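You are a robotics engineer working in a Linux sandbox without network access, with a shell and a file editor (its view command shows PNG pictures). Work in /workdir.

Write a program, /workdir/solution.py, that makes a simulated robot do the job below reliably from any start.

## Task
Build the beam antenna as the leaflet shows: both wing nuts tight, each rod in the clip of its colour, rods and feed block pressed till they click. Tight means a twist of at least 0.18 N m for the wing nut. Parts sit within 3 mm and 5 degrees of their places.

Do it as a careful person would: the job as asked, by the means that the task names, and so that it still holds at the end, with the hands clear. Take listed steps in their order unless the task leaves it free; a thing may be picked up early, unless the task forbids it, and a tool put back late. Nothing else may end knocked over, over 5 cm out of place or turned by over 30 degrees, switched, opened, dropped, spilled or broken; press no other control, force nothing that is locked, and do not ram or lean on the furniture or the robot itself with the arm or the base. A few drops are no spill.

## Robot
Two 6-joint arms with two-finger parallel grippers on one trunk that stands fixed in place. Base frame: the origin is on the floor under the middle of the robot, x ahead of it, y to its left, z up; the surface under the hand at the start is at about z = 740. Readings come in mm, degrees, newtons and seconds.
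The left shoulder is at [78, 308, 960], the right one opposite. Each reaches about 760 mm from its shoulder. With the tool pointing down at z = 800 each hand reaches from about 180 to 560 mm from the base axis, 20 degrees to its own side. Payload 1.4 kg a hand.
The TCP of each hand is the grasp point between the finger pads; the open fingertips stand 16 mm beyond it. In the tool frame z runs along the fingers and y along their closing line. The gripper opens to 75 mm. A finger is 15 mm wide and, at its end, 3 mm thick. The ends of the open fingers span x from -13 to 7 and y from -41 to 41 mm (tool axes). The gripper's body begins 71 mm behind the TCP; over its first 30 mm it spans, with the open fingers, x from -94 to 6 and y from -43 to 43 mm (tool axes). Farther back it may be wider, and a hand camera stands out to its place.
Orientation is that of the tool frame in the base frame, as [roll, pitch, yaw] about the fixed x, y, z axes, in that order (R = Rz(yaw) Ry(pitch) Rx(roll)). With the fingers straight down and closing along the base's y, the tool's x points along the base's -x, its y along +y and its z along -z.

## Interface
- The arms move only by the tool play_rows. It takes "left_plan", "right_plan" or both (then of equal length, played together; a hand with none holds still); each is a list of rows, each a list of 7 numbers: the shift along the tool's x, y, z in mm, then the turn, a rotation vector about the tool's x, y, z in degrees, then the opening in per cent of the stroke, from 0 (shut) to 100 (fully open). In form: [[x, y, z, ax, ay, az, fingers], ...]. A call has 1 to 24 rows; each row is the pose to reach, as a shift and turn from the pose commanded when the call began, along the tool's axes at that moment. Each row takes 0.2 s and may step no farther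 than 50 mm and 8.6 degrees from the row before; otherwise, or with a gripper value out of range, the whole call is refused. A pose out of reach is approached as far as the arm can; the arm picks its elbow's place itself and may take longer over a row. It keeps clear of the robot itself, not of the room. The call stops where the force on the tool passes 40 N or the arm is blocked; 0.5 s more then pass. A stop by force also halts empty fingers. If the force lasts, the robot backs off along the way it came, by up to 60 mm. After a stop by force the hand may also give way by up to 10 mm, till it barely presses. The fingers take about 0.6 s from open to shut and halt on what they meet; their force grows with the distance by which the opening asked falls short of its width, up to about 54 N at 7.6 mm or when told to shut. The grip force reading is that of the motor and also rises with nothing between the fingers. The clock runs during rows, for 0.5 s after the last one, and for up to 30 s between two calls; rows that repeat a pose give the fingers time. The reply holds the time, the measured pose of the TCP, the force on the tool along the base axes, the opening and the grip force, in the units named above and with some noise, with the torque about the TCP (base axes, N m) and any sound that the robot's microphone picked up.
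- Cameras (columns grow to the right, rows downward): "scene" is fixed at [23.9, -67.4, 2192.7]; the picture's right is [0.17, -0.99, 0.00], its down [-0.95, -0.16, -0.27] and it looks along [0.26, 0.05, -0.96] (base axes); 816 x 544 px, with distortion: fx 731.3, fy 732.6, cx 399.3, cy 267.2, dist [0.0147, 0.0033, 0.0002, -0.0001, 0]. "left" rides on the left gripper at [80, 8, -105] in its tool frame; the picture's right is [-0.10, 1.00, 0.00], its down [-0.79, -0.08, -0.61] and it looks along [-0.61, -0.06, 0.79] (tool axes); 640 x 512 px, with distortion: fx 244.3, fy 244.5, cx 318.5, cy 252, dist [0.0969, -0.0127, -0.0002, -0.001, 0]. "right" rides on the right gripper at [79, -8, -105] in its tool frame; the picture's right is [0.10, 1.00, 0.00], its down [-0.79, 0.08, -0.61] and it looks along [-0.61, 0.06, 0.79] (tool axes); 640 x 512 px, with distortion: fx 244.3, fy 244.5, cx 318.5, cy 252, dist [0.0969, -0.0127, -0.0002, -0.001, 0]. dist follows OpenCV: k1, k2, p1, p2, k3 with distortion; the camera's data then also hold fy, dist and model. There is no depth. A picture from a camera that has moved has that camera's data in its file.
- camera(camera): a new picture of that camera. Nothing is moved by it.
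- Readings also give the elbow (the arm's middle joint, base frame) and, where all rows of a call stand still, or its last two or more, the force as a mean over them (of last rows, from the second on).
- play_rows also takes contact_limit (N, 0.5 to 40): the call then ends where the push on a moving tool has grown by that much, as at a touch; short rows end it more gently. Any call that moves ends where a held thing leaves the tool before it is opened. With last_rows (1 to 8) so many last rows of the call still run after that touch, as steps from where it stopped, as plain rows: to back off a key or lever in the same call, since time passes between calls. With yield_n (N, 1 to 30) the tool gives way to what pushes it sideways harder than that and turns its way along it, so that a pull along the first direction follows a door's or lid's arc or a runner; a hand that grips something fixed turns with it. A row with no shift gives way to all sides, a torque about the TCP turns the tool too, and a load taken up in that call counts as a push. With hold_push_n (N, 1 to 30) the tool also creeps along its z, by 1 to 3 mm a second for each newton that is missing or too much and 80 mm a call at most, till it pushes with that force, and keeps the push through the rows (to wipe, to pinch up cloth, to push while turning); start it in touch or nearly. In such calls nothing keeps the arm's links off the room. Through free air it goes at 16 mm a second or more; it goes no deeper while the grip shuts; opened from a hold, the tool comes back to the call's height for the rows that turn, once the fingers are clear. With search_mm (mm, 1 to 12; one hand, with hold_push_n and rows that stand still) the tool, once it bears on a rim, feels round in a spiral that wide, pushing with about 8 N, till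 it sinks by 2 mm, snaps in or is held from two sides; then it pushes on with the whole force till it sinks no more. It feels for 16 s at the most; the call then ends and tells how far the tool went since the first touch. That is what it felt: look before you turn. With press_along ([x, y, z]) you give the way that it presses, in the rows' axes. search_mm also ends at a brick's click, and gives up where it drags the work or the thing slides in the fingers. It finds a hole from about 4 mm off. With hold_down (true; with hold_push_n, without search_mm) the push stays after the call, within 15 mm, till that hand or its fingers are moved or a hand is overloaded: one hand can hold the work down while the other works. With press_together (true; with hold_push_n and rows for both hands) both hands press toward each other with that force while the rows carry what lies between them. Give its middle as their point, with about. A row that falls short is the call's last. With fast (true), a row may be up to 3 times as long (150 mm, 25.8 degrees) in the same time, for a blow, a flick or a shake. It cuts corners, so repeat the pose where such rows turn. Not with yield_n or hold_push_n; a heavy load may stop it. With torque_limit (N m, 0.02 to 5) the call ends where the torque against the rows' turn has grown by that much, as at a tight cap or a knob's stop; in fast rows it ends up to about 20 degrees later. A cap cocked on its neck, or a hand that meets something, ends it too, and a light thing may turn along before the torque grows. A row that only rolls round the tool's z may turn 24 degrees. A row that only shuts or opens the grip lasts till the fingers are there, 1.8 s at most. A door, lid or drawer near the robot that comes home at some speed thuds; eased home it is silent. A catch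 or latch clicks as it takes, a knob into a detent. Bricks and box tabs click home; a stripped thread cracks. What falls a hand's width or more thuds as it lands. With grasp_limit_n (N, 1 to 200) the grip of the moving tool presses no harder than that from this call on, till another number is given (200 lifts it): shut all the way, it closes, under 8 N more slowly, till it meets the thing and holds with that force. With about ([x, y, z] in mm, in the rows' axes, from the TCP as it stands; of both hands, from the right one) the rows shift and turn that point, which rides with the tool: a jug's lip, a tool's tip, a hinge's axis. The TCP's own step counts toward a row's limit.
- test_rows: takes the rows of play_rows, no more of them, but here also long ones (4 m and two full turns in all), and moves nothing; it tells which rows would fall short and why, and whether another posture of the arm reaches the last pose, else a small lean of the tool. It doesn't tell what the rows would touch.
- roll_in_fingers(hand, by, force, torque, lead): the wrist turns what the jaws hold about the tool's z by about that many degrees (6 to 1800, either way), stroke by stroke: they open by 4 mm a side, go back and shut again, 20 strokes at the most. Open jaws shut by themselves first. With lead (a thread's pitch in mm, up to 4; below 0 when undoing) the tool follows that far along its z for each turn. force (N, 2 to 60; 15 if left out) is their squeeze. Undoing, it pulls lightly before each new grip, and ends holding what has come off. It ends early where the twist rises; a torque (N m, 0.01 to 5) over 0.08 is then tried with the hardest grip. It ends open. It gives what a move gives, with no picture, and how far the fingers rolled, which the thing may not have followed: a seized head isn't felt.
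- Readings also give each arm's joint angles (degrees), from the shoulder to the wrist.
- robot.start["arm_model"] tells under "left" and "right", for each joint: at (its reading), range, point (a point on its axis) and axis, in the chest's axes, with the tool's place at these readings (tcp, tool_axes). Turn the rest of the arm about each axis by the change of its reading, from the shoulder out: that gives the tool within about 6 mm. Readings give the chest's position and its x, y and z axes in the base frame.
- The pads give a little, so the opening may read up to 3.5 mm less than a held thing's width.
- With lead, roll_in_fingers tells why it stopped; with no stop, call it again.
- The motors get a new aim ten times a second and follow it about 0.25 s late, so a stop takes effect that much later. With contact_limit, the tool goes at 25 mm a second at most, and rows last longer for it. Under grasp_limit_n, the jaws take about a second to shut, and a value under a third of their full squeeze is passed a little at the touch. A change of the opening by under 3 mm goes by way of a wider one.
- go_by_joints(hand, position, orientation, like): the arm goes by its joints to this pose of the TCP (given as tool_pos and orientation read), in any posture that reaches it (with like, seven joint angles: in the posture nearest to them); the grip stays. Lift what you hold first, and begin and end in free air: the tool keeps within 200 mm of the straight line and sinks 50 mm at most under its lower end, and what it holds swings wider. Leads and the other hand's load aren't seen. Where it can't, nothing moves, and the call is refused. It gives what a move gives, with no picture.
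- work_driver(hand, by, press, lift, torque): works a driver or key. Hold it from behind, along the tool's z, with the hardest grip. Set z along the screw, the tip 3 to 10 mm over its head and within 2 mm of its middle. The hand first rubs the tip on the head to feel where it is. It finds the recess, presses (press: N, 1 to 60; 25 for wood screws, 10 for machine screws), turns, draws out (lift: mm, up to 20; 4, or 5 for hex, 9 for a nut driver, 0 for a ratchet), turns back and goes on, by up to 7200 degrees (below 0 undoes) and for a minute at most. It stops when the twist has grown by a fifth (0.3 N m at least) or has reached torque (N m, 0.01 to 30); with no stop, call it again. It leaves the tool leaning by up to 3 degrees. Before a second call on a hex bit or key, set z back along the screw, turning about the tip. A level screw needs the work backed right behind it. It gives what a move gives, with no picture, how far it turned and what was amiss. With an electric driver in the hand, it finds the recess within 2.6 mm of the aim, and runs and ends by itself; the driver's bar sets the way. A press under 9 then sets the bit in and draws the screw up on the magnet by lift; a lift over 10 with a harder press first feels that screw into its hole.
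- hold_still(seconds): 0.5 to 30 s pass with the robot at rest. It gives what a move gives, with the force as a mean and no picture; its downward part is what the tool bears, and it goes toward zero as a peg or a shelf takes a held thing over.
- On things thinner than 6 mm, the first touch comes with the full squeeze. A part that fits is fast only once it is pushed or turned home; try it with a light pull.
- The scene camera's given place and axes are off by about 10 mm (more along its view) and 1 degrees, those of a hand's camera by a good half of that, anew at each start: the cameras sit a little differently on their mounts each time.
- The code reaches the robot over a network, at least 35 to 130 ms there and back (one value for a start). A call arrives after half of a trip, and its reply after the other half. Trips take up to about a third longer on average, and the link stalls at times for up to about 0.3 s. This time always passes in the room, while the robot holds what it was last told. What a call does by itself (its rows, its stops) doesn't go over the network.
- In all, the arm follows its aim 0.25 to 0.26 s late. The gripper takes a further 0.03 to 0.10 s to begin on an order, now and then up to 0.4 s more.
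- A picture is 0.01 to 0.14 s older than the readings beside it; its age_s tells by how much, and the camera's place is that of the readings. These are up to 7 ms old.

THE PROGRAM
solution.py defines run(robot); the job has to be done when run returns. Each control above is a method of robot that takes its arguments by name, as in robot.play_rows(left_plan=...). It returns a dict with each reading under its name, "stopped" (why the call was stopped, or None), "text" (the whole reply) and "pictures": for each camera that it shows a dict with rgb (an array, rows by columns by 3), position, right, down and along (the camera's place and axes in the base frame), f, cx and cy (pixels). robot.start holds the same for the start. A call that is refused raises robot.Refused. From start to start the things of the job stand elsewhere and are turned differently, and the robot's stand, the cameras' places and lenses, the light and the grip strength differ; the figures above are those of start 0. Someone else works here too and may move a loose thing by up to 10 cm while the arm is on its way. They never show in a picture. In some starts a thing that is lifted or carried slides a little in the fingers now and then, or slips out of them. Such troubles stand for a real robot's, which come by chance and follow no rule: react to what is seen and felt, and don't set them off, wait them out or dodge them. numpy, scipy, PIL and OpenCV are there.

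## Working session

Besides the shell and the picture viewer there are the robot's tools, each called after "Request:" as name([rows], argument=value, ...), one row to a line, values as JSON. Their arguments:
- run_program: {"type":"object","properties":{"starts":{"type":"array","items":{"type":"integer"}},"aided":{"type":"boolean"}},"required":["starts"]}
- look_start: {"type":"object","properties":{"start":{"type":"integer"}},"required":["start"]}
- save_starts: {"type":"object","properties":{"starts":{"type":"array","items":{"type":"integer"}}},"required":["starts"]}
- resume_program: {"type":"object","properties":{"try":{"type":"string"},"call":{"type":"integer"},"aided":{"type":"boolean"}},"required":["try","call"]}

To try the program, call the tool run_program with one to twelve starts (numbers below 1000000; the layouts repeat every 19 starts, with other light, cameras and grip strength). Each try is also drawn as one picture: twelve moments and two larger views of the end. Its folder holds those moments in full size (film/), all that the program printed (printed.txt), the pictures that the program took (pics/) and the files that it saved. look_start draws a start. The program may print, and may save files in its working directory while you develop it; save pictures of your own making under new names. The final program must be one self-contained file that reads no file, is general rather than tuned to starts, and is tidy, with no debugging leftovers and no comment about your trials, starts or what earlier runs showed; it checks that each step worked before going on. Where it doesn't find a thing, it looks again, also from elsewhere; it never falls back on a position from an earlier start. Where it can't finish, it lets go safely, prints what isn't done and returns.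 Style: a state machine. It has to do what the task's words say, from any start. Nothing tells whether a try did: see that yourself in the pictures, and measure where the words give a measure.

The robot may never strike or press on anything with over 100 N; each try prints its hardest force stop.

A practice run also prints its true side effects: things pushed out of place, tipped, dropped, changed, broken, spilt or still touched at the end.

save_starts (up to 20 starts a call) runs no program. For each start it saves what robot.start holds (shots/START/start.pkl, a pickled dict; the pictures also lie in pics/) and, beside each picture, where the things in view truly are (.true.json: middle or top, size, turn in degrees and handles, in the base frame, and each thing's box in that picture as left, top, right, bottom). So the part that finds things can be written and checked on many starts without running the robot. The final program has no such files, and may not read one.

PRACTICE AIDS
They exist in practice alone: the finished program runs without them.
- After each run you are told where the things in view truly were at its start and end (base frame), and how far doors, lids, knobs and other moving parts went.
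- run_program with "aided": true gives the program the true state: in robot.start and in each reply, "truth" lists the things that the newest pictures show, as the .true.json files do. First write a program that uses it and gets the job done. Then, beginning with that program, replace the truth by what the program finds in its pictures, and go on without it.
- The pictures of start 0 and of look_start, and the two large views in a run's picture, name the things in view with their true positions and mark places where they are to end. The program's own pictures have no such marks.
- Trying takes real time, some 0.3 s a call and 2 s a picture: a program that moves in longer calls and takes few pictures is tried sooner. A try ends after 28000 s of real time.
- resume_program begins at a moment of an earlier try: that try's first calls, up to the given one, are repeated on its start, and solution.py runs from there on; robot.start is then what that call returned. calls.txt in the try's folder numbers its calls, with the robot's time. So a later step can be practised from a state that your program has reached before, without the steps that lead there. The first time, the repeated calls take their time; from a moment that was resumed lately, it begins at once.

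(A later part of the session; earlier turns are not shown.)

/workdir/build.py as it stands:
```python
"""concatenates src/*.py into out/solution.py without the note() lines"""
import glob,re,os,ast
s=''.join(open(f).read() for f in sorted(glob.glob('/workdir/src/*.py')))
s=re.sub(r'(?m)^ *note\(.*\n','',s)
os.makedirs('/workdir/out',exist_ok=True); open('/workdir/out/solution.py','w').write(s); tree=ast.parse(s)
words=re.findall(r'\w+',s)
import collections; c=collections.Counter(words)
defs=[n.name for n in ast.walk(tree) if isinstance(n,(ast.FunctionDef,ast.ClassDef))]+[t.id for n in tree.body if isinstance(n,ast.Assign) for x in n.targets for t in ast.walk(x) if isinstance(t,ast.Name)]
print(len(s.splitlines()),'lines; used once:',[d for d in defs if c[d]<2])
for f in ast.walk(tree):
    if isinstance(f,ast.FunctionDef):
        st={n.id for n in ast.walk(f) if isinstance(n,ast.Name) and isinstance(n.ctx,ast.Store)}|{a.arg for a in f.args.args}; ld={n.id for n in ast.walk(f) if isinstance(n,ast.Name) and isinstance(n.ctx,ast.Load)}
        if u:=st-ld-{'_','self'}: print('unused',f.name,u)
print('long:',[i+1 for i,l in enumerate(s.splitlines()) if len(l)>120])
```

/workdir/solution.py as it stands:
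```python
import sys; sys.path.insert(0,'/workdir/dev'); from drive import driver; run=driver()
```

View /workdir/runs/037_start115/film.png

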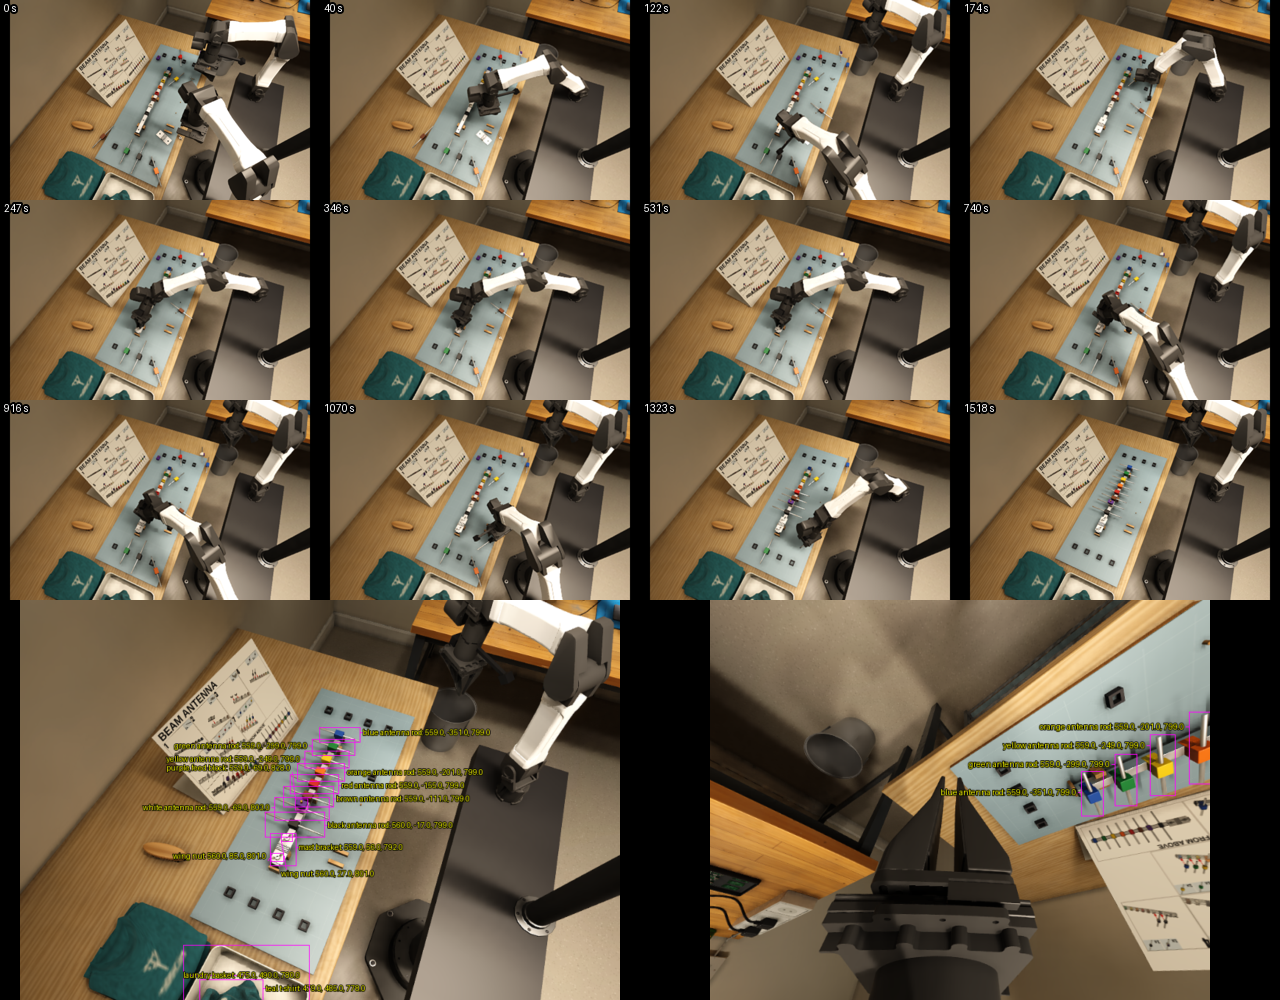

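View /workdir/v/s.png

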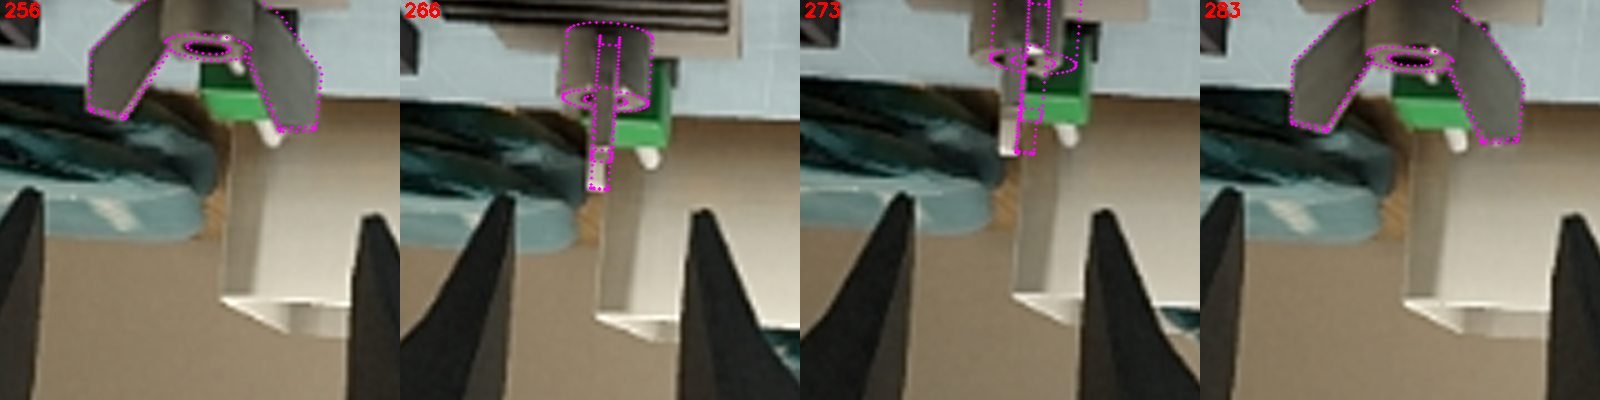

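```bash
cd /workdir; for r in runs/037_*; do echo $r $(grep -c "stroke " $r/log.txt) strokes, $(grep -c "turned " $r/log.txt) turned, angles: $(grep "stroke " $r/log.txt | awk '{print $6}' | sort -n | uniq -c | awk '{printf "%s:%s ",$2,$1}') " wring:" $(grep "wring" $r/log.txt | awk '$4>0.42{printf "%s ",$4}') " taps:" $(grep " tap " $r/log.txt | awk '{printf "%s",$4}'); done; grep -h "offset" runs/037_*/log.txt | awk '{print $5}' | sort -n | head -5
```

```text
runs/037_start107 33 strokes, 33 turned, angles: -20:11 -10:6 10:5 20:11  wring: 0.43 0.46  taps: 11112123121111211
runs/037_start111 47 strokes, 47 turned, angles: -50:12 -40:9 -30:3 30:2 40:10 50:11  wring: 0.48 0.78  taps: 112111111111212
runs/037_start115 47 strokes, 46 turned, angles: -50:11 -40:11 40:12 50:13  wring: 0.44 0.51  taps: 11111112112111
runs/037_start79 23 strokes, 23 turned, angles: 0:23  wring: 0.44 0.51  taps: 111111111111
runs/037_start80 45 strokes, 45 turned, angles: -30:12 -20:11 20:11 30:11  wring: 0.45  taps: 11111231111111
runs/037_start82 24 strokes, 24 turned, angles: 0:24  wring: 0.48 0.46  taps: 112345611111111112
runs/037_start85 23 strokes, 23 turned, angles: -10:8 0:4 10:11  wring: 0.46 0.46  taps: 111111212311111
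runs/037_start90 48 strokes, 48 turned, angles: -30:12 -20:12 20:12 30:12  wring: 0.68 0.63  taps: 11231111112311121
runs/037_start94 35 strokes, 35 turned, angles: -30:4 -20:7 -10:6 10:6 20:9 30:3  wring: 0.48 0.45  taps: 111111111111
runs/037_start97 46 strokes, 46 turned, angles: -50:1 -40:11 -30:12 30:11 40:11  wring: 0.44 0.45  taps: 112341111111111
0.52
0.56
0.57
0.57
0.59
```

```bash
cd /workdir; grep -h "wring\|turned .* True" runs/037_start80/log.txt | cut -c1-230; echo; tail -25 runs/037_start80/log.txt | grep -v " look \|arrived" | cut -c1-160; ls runs/037_start80; cat runs/037_start80/printed.txt; ls runs/037_start80/*.json 2>/dev/null
```

```text
[294 552.2]    wring 0.27 [ 0.2   0.06 -0.03  0.05  0.25  2.6 ] [ 0.2 -2.  -0.8]
[295 553.4]    wring 0.4 [-0.15  0.41 -0.14  0.05  0.27  2.82] [-2.2 -0.1 -1.1]
[296 554.6]    wring 0.45 [0.6  0.59 0.14 0.06 0.41 3.34] [-0.1 -0.5 -0.5]
[296 554.6]    turned 91.49 True None [-0.1 -0.5 -0.5] [ 0.06 -0.02  0.45]
[510 942.8]    wring 0.29 [-0.09 -0.25 -0.17  0.09  0.14  1.95] [-3.3  0.  -1.2]
[519 957.3]    wring 0.28 [-0.05 -0.88  0.12 -0.19  0.09  3.09] [ 2.  -0.9  0.2]
[520 958.6]    wring 0.35 [-0.61 -0.37  0.07 -0.38  0.03  3.11] [ 0.  -1.  -1.2]
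[521 959.7]    wring 0.29 [-0.88 -0.32  0.17 -0.32  0.16  2.83] [-2.9  0.3 -0.5]
[522 960.9]    wring 0.42 [-0.29 -0.18  0.36 -0.03  0.49  3.2 ] [-1.7 -1.2  0.3]
[522 960.9]    turned 25.91 True None [-1.7 -1.2  0.3] [ 0.03 -0.03  0.41]

[897 1491.8] == CHOOSE  cpu 113
[897 1491.8] == INSPECT blue cpu 113
[899 1495.0]    offset blue 0.7 [ 0.37  0.28 -0.36  1.11 -0.49 -0.09]
[899 1495.0]    offset green 0.71 [ 0.82 -0.34  0.37  0.48  0.86  0.41]
[899 1495.0]    offset yellow 0.7 [ 0.26  0.21  0.31 -0.12  0.61  0.23]
[901 1497.9]    offset orange 0.63 [ 0.63 -0.05  0.29  0.    0.24  0.54]
[901 1497.9]    offset red 0.69 [ 0.76 -0.22  0.33 -0.14  0.38  0.56]
[901 1497.9]    offset brown 0.7 [ 0.15  0.21  0.12  0.1  -0.   -0.17]
[903 1500.8]    offset white 0.59 [-0.06  0.35  1.3  -0.88  0.49  0.46]
[903 1500.8]    offset feed 0.83 [ 0.22  0.61  0.76  0.14 -0.04  0.55]
[903 1500.8]    offset black 0.7 [0.33 0.05 0.47 0.16 0.44 0.81]
[903 1500.8]    offset nut 2 0.74 [-0.02  0.22 -0.49  0.85  0.11  0.8 ]
[907 1511.4]    offset bracket 0.56 [-0.22 -0.55 -0.57 -0.47 -0.44  0.4 ]
[907 1511.4]    offset nut 1 0.73 [-0.03  0.28  0.1   0.51 -0.09  0.54]
[907 1511.4] == FINISH blue cpu 115
calls.pkl
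calls.txt
cp
film
film.png
log.txt
pics
printed.txt
solution.py
views.pkl
The antenna is built.
cpu 115 MB 186 33:L nut 2
```

```bash
cd /workdir; python build.py && cp out/solution.py solution.py; head -50 solution.py; echo ...; grep -n "note(\|print(\|open(\|pickle\|truth\|TODO\|debug\|layout\|trial\|/workdir\|time\.\b" solution.py; echo; grep -n "#" solution.py | cut -c1-170; python -c "import ast,sys; ast.parse(open('solution.py').read()); import importlib.util as u; s=u.spec_from_file_location('s','solution.py'); m=u.module_from_spec(s); s.loader.exec_module(m); print('ok', m.run)"; python -m pyflakes solution.py 2>&1 | head
```

```text
2856 lines; used once: ['put_down', 'start_nut', 'tighten', 'inspect', 'recover']
long: []
"""Builds the beam antenna of the leaflet with a two-armed robot.

Lengths are in mm and angles in degrees; a pose is a 4 x 4 matrix in the base frame.
"""
import collections
import contextlib
import copy
import dataclasses
import enum
import functools
import itertools

import cv2
import numpy as np
from scipy.ndimage import gaussian_filter
from scipy.spatial import ConvexHull, cKDTree
from scipy.spatial.transform import Rotation

cv2.setNumThreads(1)

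# ---------------------------------------------------------------------------- poses

X, Y, Z = np.eye(3)
DOWN = np.diag([-1.0, 1, -1, 1])


def unit(v):
    return v / np.maximum(np.linalg.norm(v, axis=-1, keepdims=True), 1e-9)


def norm(v):
    return float(np.linalg.norm(v))


def cross(a, b):
    return a[..., [1, 2, 0]] * b[..., [2, 0, 1]] - a[..., [2, 0, 1]] * b[..., [1, 2, 0]]


def turn(vector, about=None):
    """The turn by a rotation vector, about the origin or a point."""
    T = np.eye(4)
    T[:3, :3] = cv2.Rodrigues(np.radians(np.array(vector, float)))[0]
    if about is not None:
        T[:3, 3] = about - T[:3, :3] @ about
    return T


def shift(*v):
    T = np.eye(4)
    T[:3, 3] = v if len(v) == 3 else v[0]
...
860:        trials = best + np.array(list(itertools.product(*(range(-n, n + 1) for n in counts)))) * steps
861:        stands = np.array([turn(-yaw * Z) @ shift(-x, -y, 0) for x, y, yaw in trials])
862:        cost = sum(p.misfit(stands @ view.pose, 40) for p, view in zip(pixels, views)) + trials[:, 2] ** 2
863:        best = trials[cost.argmin()]
2251:            print(f"Not done: {', '.join(self.todo)}. Last problem: {self.problem}.")
2253:            print("The antenna is built.")

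21:# ---------------------------------------------------------------------------- poses
103:# ---------------------------------------------------------------------------- shapes
258:# ---------------------------------------------------------------------------- pictures
471:# ---------------------------------------------------------------------------- the kit and the hand
573:# Cross-sections of a finger: z, front and back x, and inner and outer y from its pad.
626:# ---------------------------------------------------------------------------- arm geometry
636:    # Points of the hand, and how far the robot keeps each from its cross beam and from the shoulder.
810:# ---------------------------------------------------------------------------- finding the board
915:# ---------------------------------------------------------------------------- the bench
1022:# ---------------------------------------------------------------------------- finding the parts
1394:# ---------------------------------------------------------------------------- one arm
1762:# ---------------------------------------------------------------------------- grips and routes
1812:# Holds that only serve to fetch a part: the axes that the closing line may have, the point held, the width there,
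1813:# the range of that point's z in the tool frame, how far askew the fingers may close, and the risk.
2155:# ---------------------------------------------------------------------------- the job
2255:    # ------------------------------------------------------------------ helpers
2392:    # ------------------------------------------------------------------ states
ok <function run at 0x7f8b6f545120>
python3.13: No module named pyflakes
```

```bash
cd /workdir; grep -n "trials\|guesses" src/f_board.py; sed -i 's/\btrials\b/guesses/g' src/f_board.py; python build.py && cp out/solution.py solution.py; sed -n 848,868p solution.py; cp solution.py /tmp/solution_038.py; rm -rf /tmp/src_038; cp -r src /tmp/src_038
```

```text
53:        trials = best + np.array(list(itertools.product(*(range(-n, n + 1) for n in counts)))) * steps
54:        stands = np.array([turn(-yaw * Z) @ shift(-x, -y, 0) for x, y, yaw in trials])
55:        cost = sum(p.misfit(stands @ view.pose, 40) for p, view in zip(pixels, views)) + trials[:, 2] ** 2
56:        best = trials[cost.argmin()]
2856 lines; used once: ['put_down', 'start_nut', 'tighten', 'inspect', 'recover']
long: []
        rays = self.rays @ cameras[:, :3, :3].transpose(0, 2, 1)
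        eye = cameras[:, None, :3, 3]
        spots = eye[..., :2] + rays[..., :2] * (MAT - eye[..., 2:]) / np.minimum(rays[..., 2:], -1e-3)
        wrong = np.maximum(np.maximum(MAT_LOW - spots, spots - MAT_HIGH).max(2) * self.inside, 0)
        return (wrong / (wrong + tolerance)).sum(1)


def find_stand(views):
    """Roughly the robot's base frame on the bench, from pictures whose poses are in the base frame."""
    pixels = [MatPixels(view, np.array([480, 0, 0])) for view in views]
    best = np.array([500.0, 0, 0])
    for steps, counts in (((40, 40, 1), (5, 10, 0)), ((12, 12, 3), (3, 3, 3))):
        guesses = best + np.array(list(itertools.product(*(range(-n, n + 1) for n in counts)))) * steps
        stands = np.array([turn(-yaw * Z) @ shift(-x, -y, 0) for x, y, yaw in guesses])
        cost = sum(p.misfit(stands @ view.pose, 40) for p, view in zip(pixels, views)) + guesses[:, 2] ** 2
        best = guesses[cost.argmin()]
    return stands[cost.argmin()]


def find_board(view, doubt):
    """Locates a camera whose pose is only roughly known: first by the mat, then by the fixture's edges."""
```

Request:
run_program(starts=[84,87,95,100,102,105,108,110,112,134], aided=false)

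```text
start 84: the program ran to its end; ended at 1095 s after 634 calls; force stops 0; side effects: none; picture: runs/038_start84/film.png
truly, at the start (base frame, mm): mast bracket middle [368.0, 6.0, 758.0], turned 79.0 degrees; black antenna rod middle [400.0, 208.0, 768.0], turned 0.0 degrees; white antenna rod middle [252.0, -332.0, 756.0], turned 175.0 degrees; brown antenna rod middle [581.0, 266.0, 764.0], turned -89.0 degrees; red antenna rod middle [587.0, -486.0, 764.0], turned 170.0 degrees; orange antenna rod middle [296.0, 168.0, 764.0], turned 20.0 degrees; yellow antenna rod middle [385.0, -552.0, 764.0], turned 95.0 degrees; green antenna rod middle [434.0, 189.0, 762.0], turned -170.0 degrees; blue antenna rod middle [415.0, -434.0, 762.0], turned 25.0 degrees; purple feed block middle [287.0, -450.0, 767.0], turned -165.0 degrees; wing nut middle [528.0, -113.0, 762.0], turned 44.0 degrees; wing nut middle [246.0, -78.0, 750.0], turned 15.0 degrees; antenna boom middle [460.0, -130.0, 782.0], turned -90.0 degrees; beam antenna work board middle [435.0, -130.0, 759.0], turned -90.0 degrees
truly, at the end (base frame, mm): mast bracket middle [461.0, 60.0, 792.0], turned 89.0 degrees; black antenna rod middle [460.0, -12.0, 799.0], turned 90.0 degrees; white antenna rod middle [460.0, -64.0, 803.0], turned 90.0 degrees; brown antenna rod middle [460.0, -106.0, 799.0], turned -90.0 degrees; red antenna rod middle [460.0, -150.0, 799.0], turned -90.0 degrees; orange antenna rod middle [460.0, -196.0, 799.0], turned -90.0 degrees; yellow antenna rod middle [459.0, -244.0, 799.0], turned 90.0 degrees; green antenna rod middle [459.0, -294.0, 799.0], turned 90.0 degrees; blue antenna rod middle [459.0, -346.0, 799.0], turned 90.0 degrees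; purple feed block middle [460.0, -64.0, 828.0], turned -89.0 degrees; wing nut middle [461.0, 90.0, 801.0], turned -128.0 degrees; wing nut middle [461.0, 32.0, 801.0], turned -163.0 degrees; teal t-shirt middle [379.0, 485.0, 778.0], its own corners (two of the hem, then the upper outer ends) [[388.0, 607.0, 746.0], [369.0, 459.0, 745.0], [436.0, 479.0, 745.0], [403.0, 523.0, 750.0]], the middle of its top edge [405.0, 528.0, 770.0], 18% lying open; laundry basket middle [375.0, 490.0, 780.0], turned -90.0 degrees; antenna boom middle [460.0, -128.0, 782.0], turned -90.0 degrees; folded teal t-shirt middle [638.0, 419.0, 771.0], turned -89.0 degrees
The antenna is built.

start 87: the program ran to its end; ended at 1133 s after 643 calls; force stops 0; side effects: none; picture: runs/038_start87/film.png
truly, at the start (base frame, mm): mast bracket middle [293.0, -111.0, 758.0], turned 105.0 degrees; black antenna rod middle [400.0, 258.0, 768.0], turned 0.0 degrees; white antenna rod middle [330.0, -418.0, 772.0], turned 0.0 degrees; brown antenna rod middle [268.0, 246.0, 764.0], turned -15.0 degrees; red antenna rod middle [486.0, -448.0, 764.0], turned -16.0 degrees; orange antenna rod middle [330.0, 258.0, 768.0], turned 0.0 degrees; yellow antenna rod middle [604.0, -396.0, 764.0], turned -30.0 degrees; green antenna rod middle [551.0, 298.0, 764.0], turned 88.0 degrees; blue antenna rod middle [397.0, -471.0, 764.0], turned 16.0 degrees; purple feed block middle [552.0, -47.0, 767.0], turned -58.0 degrees; wing nut middle [400.0, -280.0, 762.0], turned -102.0 degrees; wing nut middle [585.0, 12.0, 762.0], turned -45.0 degrees; antenna boom middle [460.0, -80.0, 782.0], turned -90.0 degrees; beam antenna work board middle [435.0, -80.0, 759.0], turned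 -90.0 degrees
truly, at the end (base frame, mm): mast bracket middle [460.0, 107.0, 792.0], turned -90.0 degrees; black antenna rod middle [460.0, 34.0, 799.0], turned -90.0 degrees; white antenna rod middle [460.0, -18.0, 803.0], turned 90.0 degrees; brown antenna rod middle [460.0, -60.0, 799.0], turned -90.0 degrees; red antenna rod middle [460.0, -104.0, 799.0], turned -90.0 degrees; orange antenna rod middle [460.0, -150.0, 799.0], turned -90.0 degrees; yellow antenna rod middle [460.0, -198.0, 799.0], turned -90.0 degrees; green antenna rod middle [460.0, -248.0, 799.0], turned 90.0 degrees; blue antenna rod middle [460.0, -300.0, 799.0], turned 90.0 degrees; purple feed block middle [460.0, -18.0, 828.0], turned -91.0 degrees; wing nut middle [460.0, 78.0, 801.0], turned 64.0 degrees; wing nut middle [460.0, 136.0, 801.0], turned 11.0 degrees; teal t-shirt middle [379.0, 535.0, 778.0], its own corners (two of the hem, then the upper outer ends) [[388.0, 657.0, 746.0], [369.0, 509.0, 745.0], [436.0, 529.0, 745.0], [403.0, 573.0, 750.0]], the middle of its top edge [405.0, 578.0, 770.0], 18% lying open; laundry basket middle [375.0, 540.0, 780.0], turned -90.0 degrees; folded teal t-shirt middle [638.0, 469.0, 771.0], turned -89.0 degrees; folded teal t-shirt middle [635.0, 472.0, 750.0], turned -91.0 degrees
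The antenna is built.

start 95: the program ran to its end; ended at 1075 s after 613 calls; force stops 0; side effects: none; picture: runs/038_start95/film.png
truly, at the start (base frame, mm): mast bracket middle [349.0, -61.0, 758.0], turned 78.0 degrees; black antenna rod middle [350.0, 131.0, 768.0], turned 112.0 degrees; white antenna rod middle [565.0, -177.0, 768.0], turned 167.0 degrees; brown antenna rod middle [536.0, 197.0, 764.0], turned 5.0 degrees; red antenna rod middle [492.0, -386.0, 764.0], turned -18.0 degrees; orange antenna rod middle [305.0, 249.0, 764.0], turned 140.0 degrees; yellow antenna rod middle [593.0, -388.0, 764.0], turned 168.0 degrees; green antenna rod middle [547.0, 352.0, 764.0], turned -104.0 degrees; blue antenna rod middle [382.0, -430.0, 764.0], turned -177.0 degrees; purple feed block middle [369.0, -215.0, 767.0], turned 140.0 degrees; wing nut middle [532.0, 28.0, 762.0], turned 104.0 degrees; wing nut middle [389.0, -168.0, 762.0], turned 59.0 degrees; teal t-shirt middle [379.0, 585.0, 778.0], its own corners (two of the hem, then the upper outer ends) [[388.0, 707.0, 746.0], [369.0, 559.0, 745.0], [436.0, 579.0, 745.0], [403.0, 623.0, 750.0]], the middle of its top edge [405.0, 628.0, 770.0], 18% lying open; laundry basket middle [375.0, 590.0, 780.0], turned -90.0 degrees; antenna boom middle [460.0, -30.0, 782.0], turned -90.0 degrees; beam antenna work board middle [435.0, -30.0, 759.0], turned -90.0 degrees
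truly, at the end (base frame, mm): mast bracket middle [460.0, 161.0, 792.0], turned 90.0 degrees; black antenna rod middle [461.0, 88.0, 799.0], turned 90.0 degrees; white antenna rod middle [460.0, 36.0, 803.0], turned 90.0 degrees; brown antenna rod middle [460.0, -6.0, 799.0], turned 90.0 degrees; red antenna rod middle [460.0, -50.0, 799.0], turned -90.0 degrees; orange antenna rod middle [460.0, -96.0, 799.0], turned 90.0 degrees; yellow antenna rod middle [460.0, -144.0, 799.0], turned -90.0 degrees; green antenna rod middle [459.0, -194.0, 799.0], turned 90.0 degrees; blue antenna rod middle [459.0, -246.0, 799.0], turned -90.0 degrees; purple feed block middle [460.0, 36.0, 828.0], turned 90.0 degrees; wing nut middle [461.0, 132.0, 801.0], turned 91.0 degrees; wing nut middle [461.0, 190.0, 801.0], turned -179.0 degrees; laundry basket middle [375.0, 590.0, 780.0], turned -90.0 degrees; folded teal t-shirt middle [638.0, 519.0, 771.0], turned -89.0 degrees; folded teal t-shirt middle [635.0, 522.0, 750.0], turned -91.0 degrees
The antenna is built.

start 100: the program ran to its end; ended at 1214 s after 697 calls; force stops 0; side effects: none; picture: runs/038_start100/film.png
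truly, at the start (base frame, mm): mast bracket middle [305.0, 102.0, 758.0], turned 139.0 degrees; black antenna rod middle [580.0, 237.0, 764.0], turned -180.0 degrees; white antenna rod middle [356.0, -390.0, 768.0], turned -174.0 degrees; brown antenna rod middle [516.0, 320.0, 764.0], turned -4.0 degrees; red antenna rod middle [453.0, -386.0, 764.0], turned -8.0 degrees; orange antenna rod middle [347.0, 267.0, 764.0], turned -71.0 degrees; yellow antenna rod middle [613.0, -256.0, 762.0], turned 114.0 degrees; green antenna rod middle [470.0, 358.0, 768.0], turned 0.0 degrees; blue antenna rod middle [273.0, -219.0, 764.0], turned 174.0 degrees; purple feed block middle [244.0, -347.0, 755.0], turned 133.0 degrees; wing nut middle [524.0, -124.0, 762.0], turned 13.0 degrees; wing nut middle [403.0, 96.0, 762.0], turned 151.0 degrees; teal t-shirt middle [379.0, 635.0, 778.0], its own corners (two of the hem, then the upper outer ends) [[388.0, 757.0, 746.0], [369.0, 609.0, 745.0], [436.0, 629.0, 745.0], [403.0, 673.0, 750.0]], the middle of its top edge [405.0, 678.0, 770.0], 18% lying open; laundry basket middle [375.0, 640.0, 780.0], turned -90.0 degrees; antenna boom middle [460.0, 20.0, 782.0], turned -90.0 degrees; beam antenna work board middle [435.0, 20.0, 759.0], turned -90.0 degrees
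truly, at the end (base frame, mm): mast bracket middle [461.0, 210.0, 792.0], turned 90.0 degrees; black antenna rod middle [461.0, 137.0, 799.0], turned 89.0 degrees; white antenna rod middle [461.0, 85.0, 803.0], turned -90.0 degrees; brown antenna rod middle [461.0, 43.0, 799.0], turned 90.0 degrees; red antenna rod middle [460.0, -1.0, 799.0], turned -90.0 degrees; orange antenna rod middle [460.0, -47.0, 799.0], turned -90.0 degrees; yellow antenna rod middle [460.0, -95.0, 799.0], turned -90.0 degrees; green antenna rod middle [460.0, -145.0, 799.0], turned 90.0 degrees; blue antenna rod middle [460.0, -197.0, 799.0], turned 90.0 degrees; purple feed block middle [461.0, 85.0, 828.0], turned 89.0 degrees; wing nut middle [461.0, 181.0, 801.0], turned -132.0 degrees; wing nut middle [461.0, 239.0, 801.0], turned -76.0 degrees; teal t-shirt middle [379.0, 635.0, 778.0], its own corners (two of the hem, then the upper outer ends) [[388.0, 757.0, 746.0], [369.0, 609.0, 745.0], [436.0, 629.0, 745.0], [403.0, 673.0, 750.0]], the middle of its top edge [405.0, 678.0, 770.0], 18% lying open; laundry basket middle [375.0, 640.0, 780.0], turned -90.0 degrees; folded teal t-shirt middle [638.0, 569.0, 771.0], turned -89.0 degrees
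The antenna is built.

start 102: the program ran to its end; ended at 1236 s after 728 calls; force stops 0; side effects: none; picture: runs/038_start102/film.png
truly, at the start (base frame, mm): mast bracket middle [375.0, 170.0, 758.0], turned 25.0 degrees; black antenna rod middle [406.0, 340.0, 762.0], turned -149.0 degrees; white antenna rod middle [272.0, -197.0, 768.0], turned 173.0 degrees; brown antenna rod middle [579.0, 302.0, 762.0], turned 162.0 degrees; red antenna rod middle [516.0, -293.0, 764.0], turned 88.0 degrees; orange antenna rod middle [275.0, 240.0, 764.0], turned 168.0 degrees; yellow antenna rod middle [596.0, -398.0, 764.0], turned 158.0 degrees; green antenna rod middle [470.0, 308.0, 768.0], turned 0.0 degrees; blue antenna rod middle [352.0, -445.0, 764.0], turned -22.0 degrees; purple feed block middle [580.0, -214.0, 767.0], turned -144.0 degrees; wing nut middle [329.0, 71.0, 762.0], turned -135.0 degrees; wing nut middle [412.0, -87.0, 762.0], turned 149.0 degrees; antenna boom middle [460.0, -30.0, 782.0], turned -90.0 degrees; beam antenna work board middle [435.0, -30.0, 759.0], turned -90.0 degrees
truly, at the end (base frame, mm): mast bracket middle [461.0, 159.0, 792.0], turned 90.0 degrees; black antenna rod middle [461.0, 86.0, 799.0], turned -90.0 degrees; white antenna rod middle [460.0, 34.0, 803.0], turned 90.0 degrees; brown antenna rod middle [460.0, -8.0, 799.0], turned -90.0 degrees; red antenna rod middle [460.0, -52.0, 799.0], turned 90.0 degrees; orange antenna rod middle [460.0, -98.0, 799.0], turned 90.0 degrees; yellow antenna rod middle [460.0, -146.0, 799.0], turned -90.0 degrees; green antenna rod middle [460.0, -196.0, 799.0], turned -90.0 degrees; blue antenna rod middle [459.0, -248.0, 799.0], turned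 90.0 degrees; purple feed block middle [460.0, 34.0, 828.0], turned -90.0 degrees; wing nut middle [461.0, 130.0, 801.0], turned 48.0 degrees; wing nut middle [461.0, 188.0, 801.0], turned 102.0 degrees; teal t-shirt middle [379.0, 585.0, 778.0], its own corners (two of the hem, then the upper outer ends) [[388.0, 707.0, 746.0], [369.0, 559.0, 745.0], [436.0, 579.0, 745.0], [403.0, 623.0, 750.0]], the middle of its top edge [405.0, 628.0, 770.0], 18% lying open; laundry basket middle [375.0, 590.0, 780.0], turned -90.0 degrees; folded teal t-shirt middle [638.0, 519.0, 771.0], turned -89.0 degrees; folded teal t-shirt middle [635.0, 522.0, 750.0], turned -91.0 degrees
The antenna is built.

start 105: the program ran to its end; ended at 1568 s after 911 calls; force stops 0; side effects: none; picture: runs/038_start105/film.png
truly, at the start (base frame, mm): mast bracket middle [371.0, -109.0, 758.0], turned 4.0 degrees; black antenna rod middle [552.0, 261.0, 764.0], turned 9.0 degrees; white antenna rod middle [639.0, -366.0, 750.0], turned -160.0 degrees; brown antenna rod middle [291.0, 365.0, 762.0], turned 21.0 degrees; red antenna rod middle [616.0, -243.0, 754.0], turned 84.0 degrees; orange antenna rod middle [346.0, 197.0, 764.0], turned -81.0 degrees; yellow antenna rod middle [241.0, -275.0, 750.0], turned -174.0 degrees; green antenna rod middle [459.0, 413.0, 764.0], turned 92.0 degrees; blue antenna rod middle [339.0, -214.0, 764.0], turned 156.0 degrees; purple feed block middle [503.0, -135.0, 767.0], turned -23.0 degrees; wing nut middle [249.0, 83.0, 745.0], turned 121.0 degrees; wing nut middle [515.0, -54.0, 762.0], turned -94.0 degrees; antenna boom middle [460.0, 20.0, 782.0], turned -90.0 degrees; beam antenna work board middle [435.0,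 20.0, 759.0], turned -90.0 degrees
truly, at the end (base frame, mm): mast bracket middle [461.0, 212.0, 792.0], turned 89.0 degrees; black antenna rod middle [461.0, 138.0, 799.0], turned -91.0 degrees; white antenna rod middle [460.0, 86.0, 803.0], turned 90.0 degrees; brown antenna rod middle [460.0, 44.0, 799.0], turned 90.0 degrees; red antenna rod middle [460.0, 0.0, 799.0], turned 90.0 degrees; orange antenna rod middle [460.0, -46.0, 799.0], turned -90.0 degrees; yellow antenna rod middle [460.0, -94.0, 799.0], turned 90.0 degrees; green antenna rod middle [459.0, -144.0, 799.0], turned 90.0 degrees; blue antenna rod middle [459.0, -196.0, 799.0], turned 90.0 degrees; purple feed block middle [460.0, 86.0, 828.0], turned -90.0 degrees; wing nut middle [461.0, 182.0, 801.0], turned -119.0 degrees; wing nut middle [461.0, 240.0, 801.0], turned 8.0 degrees; laundry basket middle [375.0, 640.0, 780.0], turned -90.0 degrees; folded teal t-shirt middle [638.0, 569.0, 771.0], turned -89.0 degrees
The antenna is built.

start 108: the program ran to its end; ended at 1588 s after 911 calls; force stops 0; side effects: none; picture: runs/038_start108/film.png
truly, at the start (base frame, mm): mast bracket middle [377.0, 56.0, 758.0], turned -3.0 degrees; black antenna rod middle [343.0, 371.0, 752.0], turned 5.0 degrees; white antenna rod middle [400.0, -244.0, 768.0], turned -35.0 degrees; brown antenna rod middle [692.0, 319.0, 764.0], turned 93.0 degrees; red antenna rod middle [562.0, -338.0, 764.0], turned 13.0 degrees; orange antenna rod middle [411.0, 143.0, 764.0], turned 58.0 degrees; yellow antenna rod middle [633.0, -306.0, 764.0], turned 11.0 degrees; green antenna rod middle [528.0, 415.0, 764.0], turned -171.0 degrees; blue antenna rod middle [500.0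, -268.0, 768.0], turned 0.0 degrees; purple feed block middle [469.0, -60.0, 767.0], turned -160.0 degrees; wing nut middle [475.0, -13.0, 762.0], turned 173.0 degrees; wing nut middle [630.0, -92.0, 762.0], turned -98.0 degrees; antenna boom middle [560.0, 70.0, 782.0], turned -90.0 degrees; beam antenna work board middle [535.0, 70.0, 759.0], turned -90.0 degrees
truly, at the end (base frame, mm): mast bracket middle [561.0, 256.0, 792.0], turned 91.0 degrees; black antenna rod middle [560.0, 184.0, 799.0], turned -90.0 degrees; white antenna rod middle [560.0, 132.0, 803.0], turned -90.0 degrees; brown antenna rod middle [560.0, 90.0, 799.0], turned 90.0 degrees; red antenna rod middle [560.0, 46.0, 799.0], turned 90.0 degrees; orange antenna rod middle [560.0, 0.0, 799.0], turned 90.0 degrees; yellow antenna rod middle [559.0, -48.0, 799.0], turned -90.0 degrees; green antenna rod middle [559.0, -98.0, 799.0], turned 90.0 degrees; blue antenna rod middle [559.0, -150.0, 799.0], turned 90.0 degrees; purple feed block middle [560.0, 132.0, 828.0], turned -90.0 degrees; wing nut middle [561.0, 286.0, 801.0], turned -59.0 degrees; wing nut middle [561.0, 228.0, 801.0], turned 127.0 degrees; teal t-shirt middle [479.0, 685.0, 778.0], its own corners (two of the hem, then the upper outer ends) [[488.0, 807.0, 746.0], [469.0, 659.0, 745.0], [536.0, 679.0, 745.0], [503.0, 723.0, 750.0]], the middle of its top edge [505.0, 727.0, 770.0], 18% lying open; laundry basket middle [475.0, 690.0, 780.0], turned -90.0 degrees
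The antenna is built.

start 110: the program ran to its end; ended at 1391 s after 819 calls; force stops 0; side effects: none; picture: runs/038_start110/film.png
truly, at the start (base frame, mm): mast bracket middle [304.0, -179.0, 753.0], turned -90.0 degrees; black antenna rod middle [408.0, 255.0, 764.0], turned -96.0 degrees; white antenna rod middle [429.0, -424.0, 768.0], turned 65.0 degrees; brown antenna rod middle [646.0, 270.0, 764.0], turned -19.0 degrees; red antenna rod middle [568.0, -196.0, 764.0], turned -18.0 degrees; orange antenna rod middle [549.0, 229.0, 764.0], turned -179.0 degrees; yellow antenna rod middle [578.0, -407.0, 763.0], turned 153.0 degrees; green antenna rod middle [398.0, 144.0, 762.0], turned 103.0 degrees; blue antenna rod middle [448.0, -270.0, 764.0], turned 166.0 degrees; purple feed block middle [461.0, -162.0, 767.0], turned -150.0 degrees; wing nut middle [578.0, 27.0, 762.0], turned 8.0 degrees; wing nut middle [292.0, 165.0, 746.0], turned -70.0 degrees; teal t-shirt middle [429.0, 585.0, 778.0], its own corners (two of the hem, then the upper outer ends) [[438.0, 707.0, 746.0], [419.0, 559.0, 745.0], [486.0, 579.0, 745.0], [453.0, 623.0, 750.0]], the middle of its top edge [455.0, 628.0, 770.0], 18% lying open; laundry basket middle [425.0, 590.0, 780.0], turned -90.0 degrees; antenna boom middle [510.0, -30.0, 782.0], turned -90.0 degrees; beam antenna work board middle [485.0, -30.0, 759.0], turned -90.0 degrees
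truly, at the end (base frame, mm): mast bracket middle [509.0, 161.0, 792.0], turned 90.0 degrees; black antenna rod middle [510.0, 88.0, 799.0], turned -90.0 degrees; white antenna rod middle [510.0, 36.0, 803.0], turned 90.0 degrees; brown antenna rod middle [510.0, -6.0, 799.0], turned -89.0 degrees; red antenna rod middle [510.0, -50.0, 799.0], turned -90.0 degrees; orange antenna rod middle [510.0, -96.0, 799.0], turned -90.0 degrees; yellow antenna rod middle [510.0, -144.0, 799.0], turned 90.0 degrees; green antenna rod middle [510.0, -194.0, 799.0], turned -90.0 degrees; blue antenna rod middle [510.0, -246.0, 799.0], turned 90.0 degrees; purple feed block middle [510.0, 36.0, 828.0], turned -90.0 degrees; wing nut middle [509.0, 190.0, 801.0], turned -179.0 degrees; wing nut middle [510.0, 132.0, 801.0], turned 110.0 degrees; teal t-shirt middle [429.0, 585.0, 778.0], its own corners (two of the hem, then the upper outer ends) [[438.0, 707.0, 746.0], [419.0, 559.0, 745.0], [486.0, 579.0, 745.0], [453.0, 623.0, 750.0]], the middle of its top edge [455.0, 628.0, 770.0], 18% lying open; laundry basket middle [425.0, 590.0, 780.0], turned -90.0 degrees
The antenna is built.

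start 112: the program ran to its end; ended at 1341 s after 756 calls; force stops 0; side effects: none; picture: runs/038_start112/film.png
truly, at the start (base frame, mm): mast bracket middle [306.0, -137.0, 755.0], turned 103.0 degrees; black antenna rod middle [638.0, 261.0, 764.0], turned 88.0 degrees; white antenna rod middle [351.0, -385.0, 768.0], turned 145.0 degrees; brown antenna rod middle [603.0, 33.0, 764.0], turned 162.0 degrees; red antenna rod middle [607.0, -254.0, 764.0], turned 5.0 degrees; orange antenna rod middle [345.0, 164.0, 764.0], turned -142.0 degrees; yellow antenna rod middle [465.0, -549.0, 764.0], turned 6.0 degrees; green antenna rod middle [610.0, 156.0, 764.0], turned -84.0 degrees; blue antenna rod middle [684.0, -488.0, 752.0], turned -40.0 degrees; purple feed block middle [456.0, -38.0, 767.0], turned 120.0 degrees; wing nut middle [441.0, 16.0, 762.0], turned 167.0 degrees; wing nut middle [412.0, -89.0, 762.0], turned 111.0 degrees; teal t-shirt middle [429.0, 486.0, 778.0], its own corners (two of the hem, then the upper outer ends) [[437.0, 607.0, 746.0], [418.0, 459.0, 745.0], [486.0, 480.0, 745.0], [453.0, 523.0, 750.0]], the middle of its top edge [455.0, 528.0, 770.0], 18% lying open; laundry basket middle [425.0, 490.0, 780.0], turned -90.0 degrees; antenna boom middle [510.0, -130.0, 782.0], turned -90.0 degrees; beam antenna work board middle [485.0, -130.0, 759.0], turned -90.0 degrees
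truly, at the end (base frame, mm): mast bracket middle [510.0, 60.0, 792.0], turned -91.0 degrees; black antenna rod middle [510.0, -13.0, 799.0], turned 90.0 degrees; white antenna rod middle [510.0, -65.0, 803.0], turned 90.0 degrees; brown antenna rod middle [510.0, -107.0, 799.0], turned 90.0 degrees; red antenna rod middle [510.0, -151.0, 799.0], turned 90.0 degrees; orange antenna rod middle [510.0, -197.0, 799.0], turned 90.0 degrees; yellow antenna rod middle [510.0, -245.0, 799.0], turned 90.0 degrees; green antenna rod middle [510.0, -295.0, 799.0], turned 90.0 degrees; blue antenna rod middle [509.0, -347.0, 799.0], turned 90.0 degrees; purple feed block middle [510.0, -65.0, 828.0], turned -90.0 degrees; wing nut middle [511.0, 89.0, 801.0], turned -22.0 degrees; wing nut middle [511.0, 31.0, 801.0], turned 173.0 degrees; teal t-shirt middle [429.0, 486.0, 778.0], its own corners (two of the hem, then the upper outer ends) [[437.0, 607.0, 746.0], [418.0, 459.0, 745.0], [486.0, 480.0, 745.0], [453.0, 523.0, 750.0]], the middle of its top edge [455.0, 528.0, 770.0], 18% lying open; laundry basket middle [425.0, 490.0, 780.0], turned -90.0 degrees
The antenna is built.

start 134: the program ran to its end; ended at 1549 s after 964 calls; force stops 0; side effects: none; picture: runs/038_start134/film.png
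truly, at the start (base frame, mm): mast bracket middle [425.0, 64.0, 758.0], turned -20.0 degrees; black antenna rod middle [500.0, 208.0, 768.0], turned 0.0 degrees; white antenna rod middle [421.0, -575.0, 757.0], turned 16.0 degrees; brown antenna rod middle [723.0, 187.0, 752.0], turned -15.0 degrees; red antenna rod middle [536.0, -489.0, 762.0], turned 22.0 degrees; orange antenna rod middle [395.0, 236.0, 764.0], turned -138.0 degrees; yellow antenna rod middle [495.0, -307.0, 764.0], turned 157.0 degrees; green antenna rod middle [570.0, 208.0, 768.0], turned 0.0 degrees; blue antenna rod middle [349.0, -503.0, 752.0], turned -170.0 degrees; purple feed block middle [665.0, -422.0, 767.0], turned -3.0 degrees; wing nut middle [345.0, 29.0, 750.0], turned -36.0 degrees; wing nut middle [405.0, -354.0, 762.0], turned -174.0 degrees; beam antenna work board middle [535.0, -130.0, 759.0], turned -90.0 degrees; antenna boom middle [560.0, -130.0, 782.0], turned -90.0 degrees
truly, at the end (base frame, mm): mast bracket middle [559.0, 56.0, 792.0], turned 91.0 degrees; black antenna rod middle [559.0, -17.0, 799.0], turned -90.0 degrees; white antenna rod middle [559.0, -69.0, 803.0], turned -90.0 degrees; brown antenna rod middle [559.0, -111.0, 799.0], turned -90.0 degrees; red antenna rod middle [559.0, -155.0, 799.0], turned -90.0 degrees; orange antenna rod middle [559.0, -201.0, 799.0], turned 90.0 degrees; yellow antenna rod middle [559.0, -249.0, 799.0], turned 90.0 degrees; green antenna rod middle [559.0, -299.0, 799.0], turned -90.0 degrees; blue antenna rod middle [559.0, -351.0, 799.0], turned 89.0 degrees; purple feed block middle [559.0, -69.0, 828.0], turned 90.0 degrees; wing nut middle [559.0, 27.0, 801.0], turned 57.0 degrees; wing nut middle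 [559.0, 85.0, 801.0], turned -13.0 degrees; teal t-shirt middle [479.0, 485.0, 778.0], its own corners (two of the hem, then the upper outer ends) [[488.0, 607.0, 746.0], [469.0, 459.0, 745.0], [536.0, 479.0, 745.0], [503.0, 523.0, 750.0]], the middle of its top edge [505.0, 527.0, 770.0], 18% lying open; laundry basket middle [475.0, 490.0, 780.0], turned -90.0 degrees
The antenna is built.
```

```bash
cd /workdir; cmp solution.py runs/038_start84/solution.py && echo same; ls runs/038_start84/film | tail -4; python - <<'EOF'
import cv2,numpy as np,glob
ims=[]
for s in [84,87,95,100,102,105,108,110,112,134]:
    f=sorted(glob.glob(f'runs/038_start{s}/film/*'))
    im=cv2.imread(f'runs/038_start{s}/film.png')
    last=[x for x in f if 'png' in x or 'jpg' in x]
    if s==84: print(last,im.shape,[cv2.imread(x).shape for x in last[-3:]])
EOF
```

```text
same
08_691s.png
09_809s.png
10_948s.png
11_1095s.png
['runs/038_start84/film/00_0s.png', 'runs/038_start84/film/01_40s.png', 'runs/038_start84/film/02_95s.png', 'runs/038_start84/film/03_119s.png', 'runs/038_start84/film/04_179s.png', 'runs/038_start84/film/05_253s.png', 'runs/038_start84/film/06_358s.png', 'runs/038_start84/film/07_499s.png', 'runs/038_start84/film/08_691s.png', 'runs/038_start84/film/09_809s.png', 'runs/038_start84/film/10_948s.png', 'runs/038_start84/film/11_1095s.png'] (1000, 1280, 3) [(400, 640, 3), (400, 640, 3), (400, 640, 3)]
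```

View /workdir/start0/pics/000_scene.png

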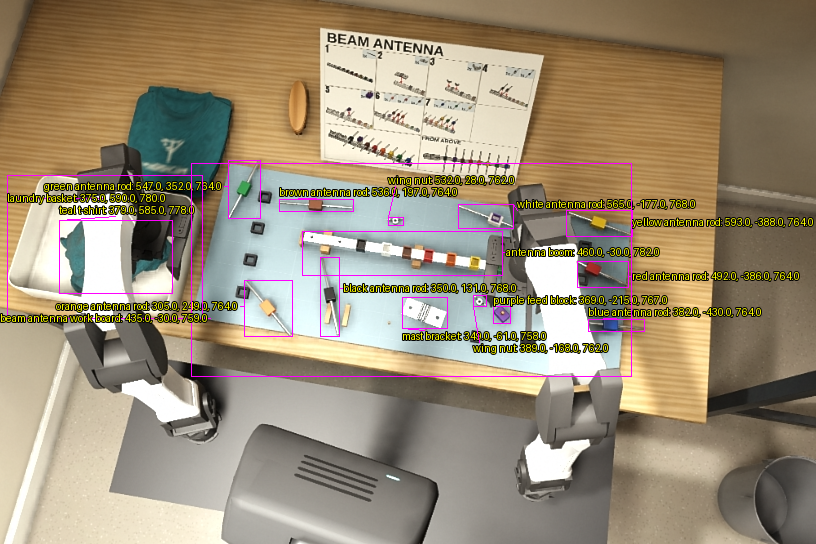

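```bash
cd /workdir; python - <<'EOF'
import cv2,numpy as np,glob
ims=[]
for s in [84,87,95,100,102,105,108,110,112,134]:
    im=cv2.imread(sorted(glob.glob(f'runs/038_start{s}/film/11_*'))[0])
    cv2.putText(im,str(s),(8,28),0,.9,(0,255,255),2); ims.append(im)
ims+=[ims[0]*0]*2
cv2.imwrite('v/s.png',np.vstack([np.hstack(ims[i:i+3]) for i in range(0,12,3)]))
EOF
ls runs/038_start134/pics | tail -8
```

```text
987_right.json
987_right.png
995_right.json
995_right.png
997_right.json
997_right.png
999_right.json
999_right.png
```

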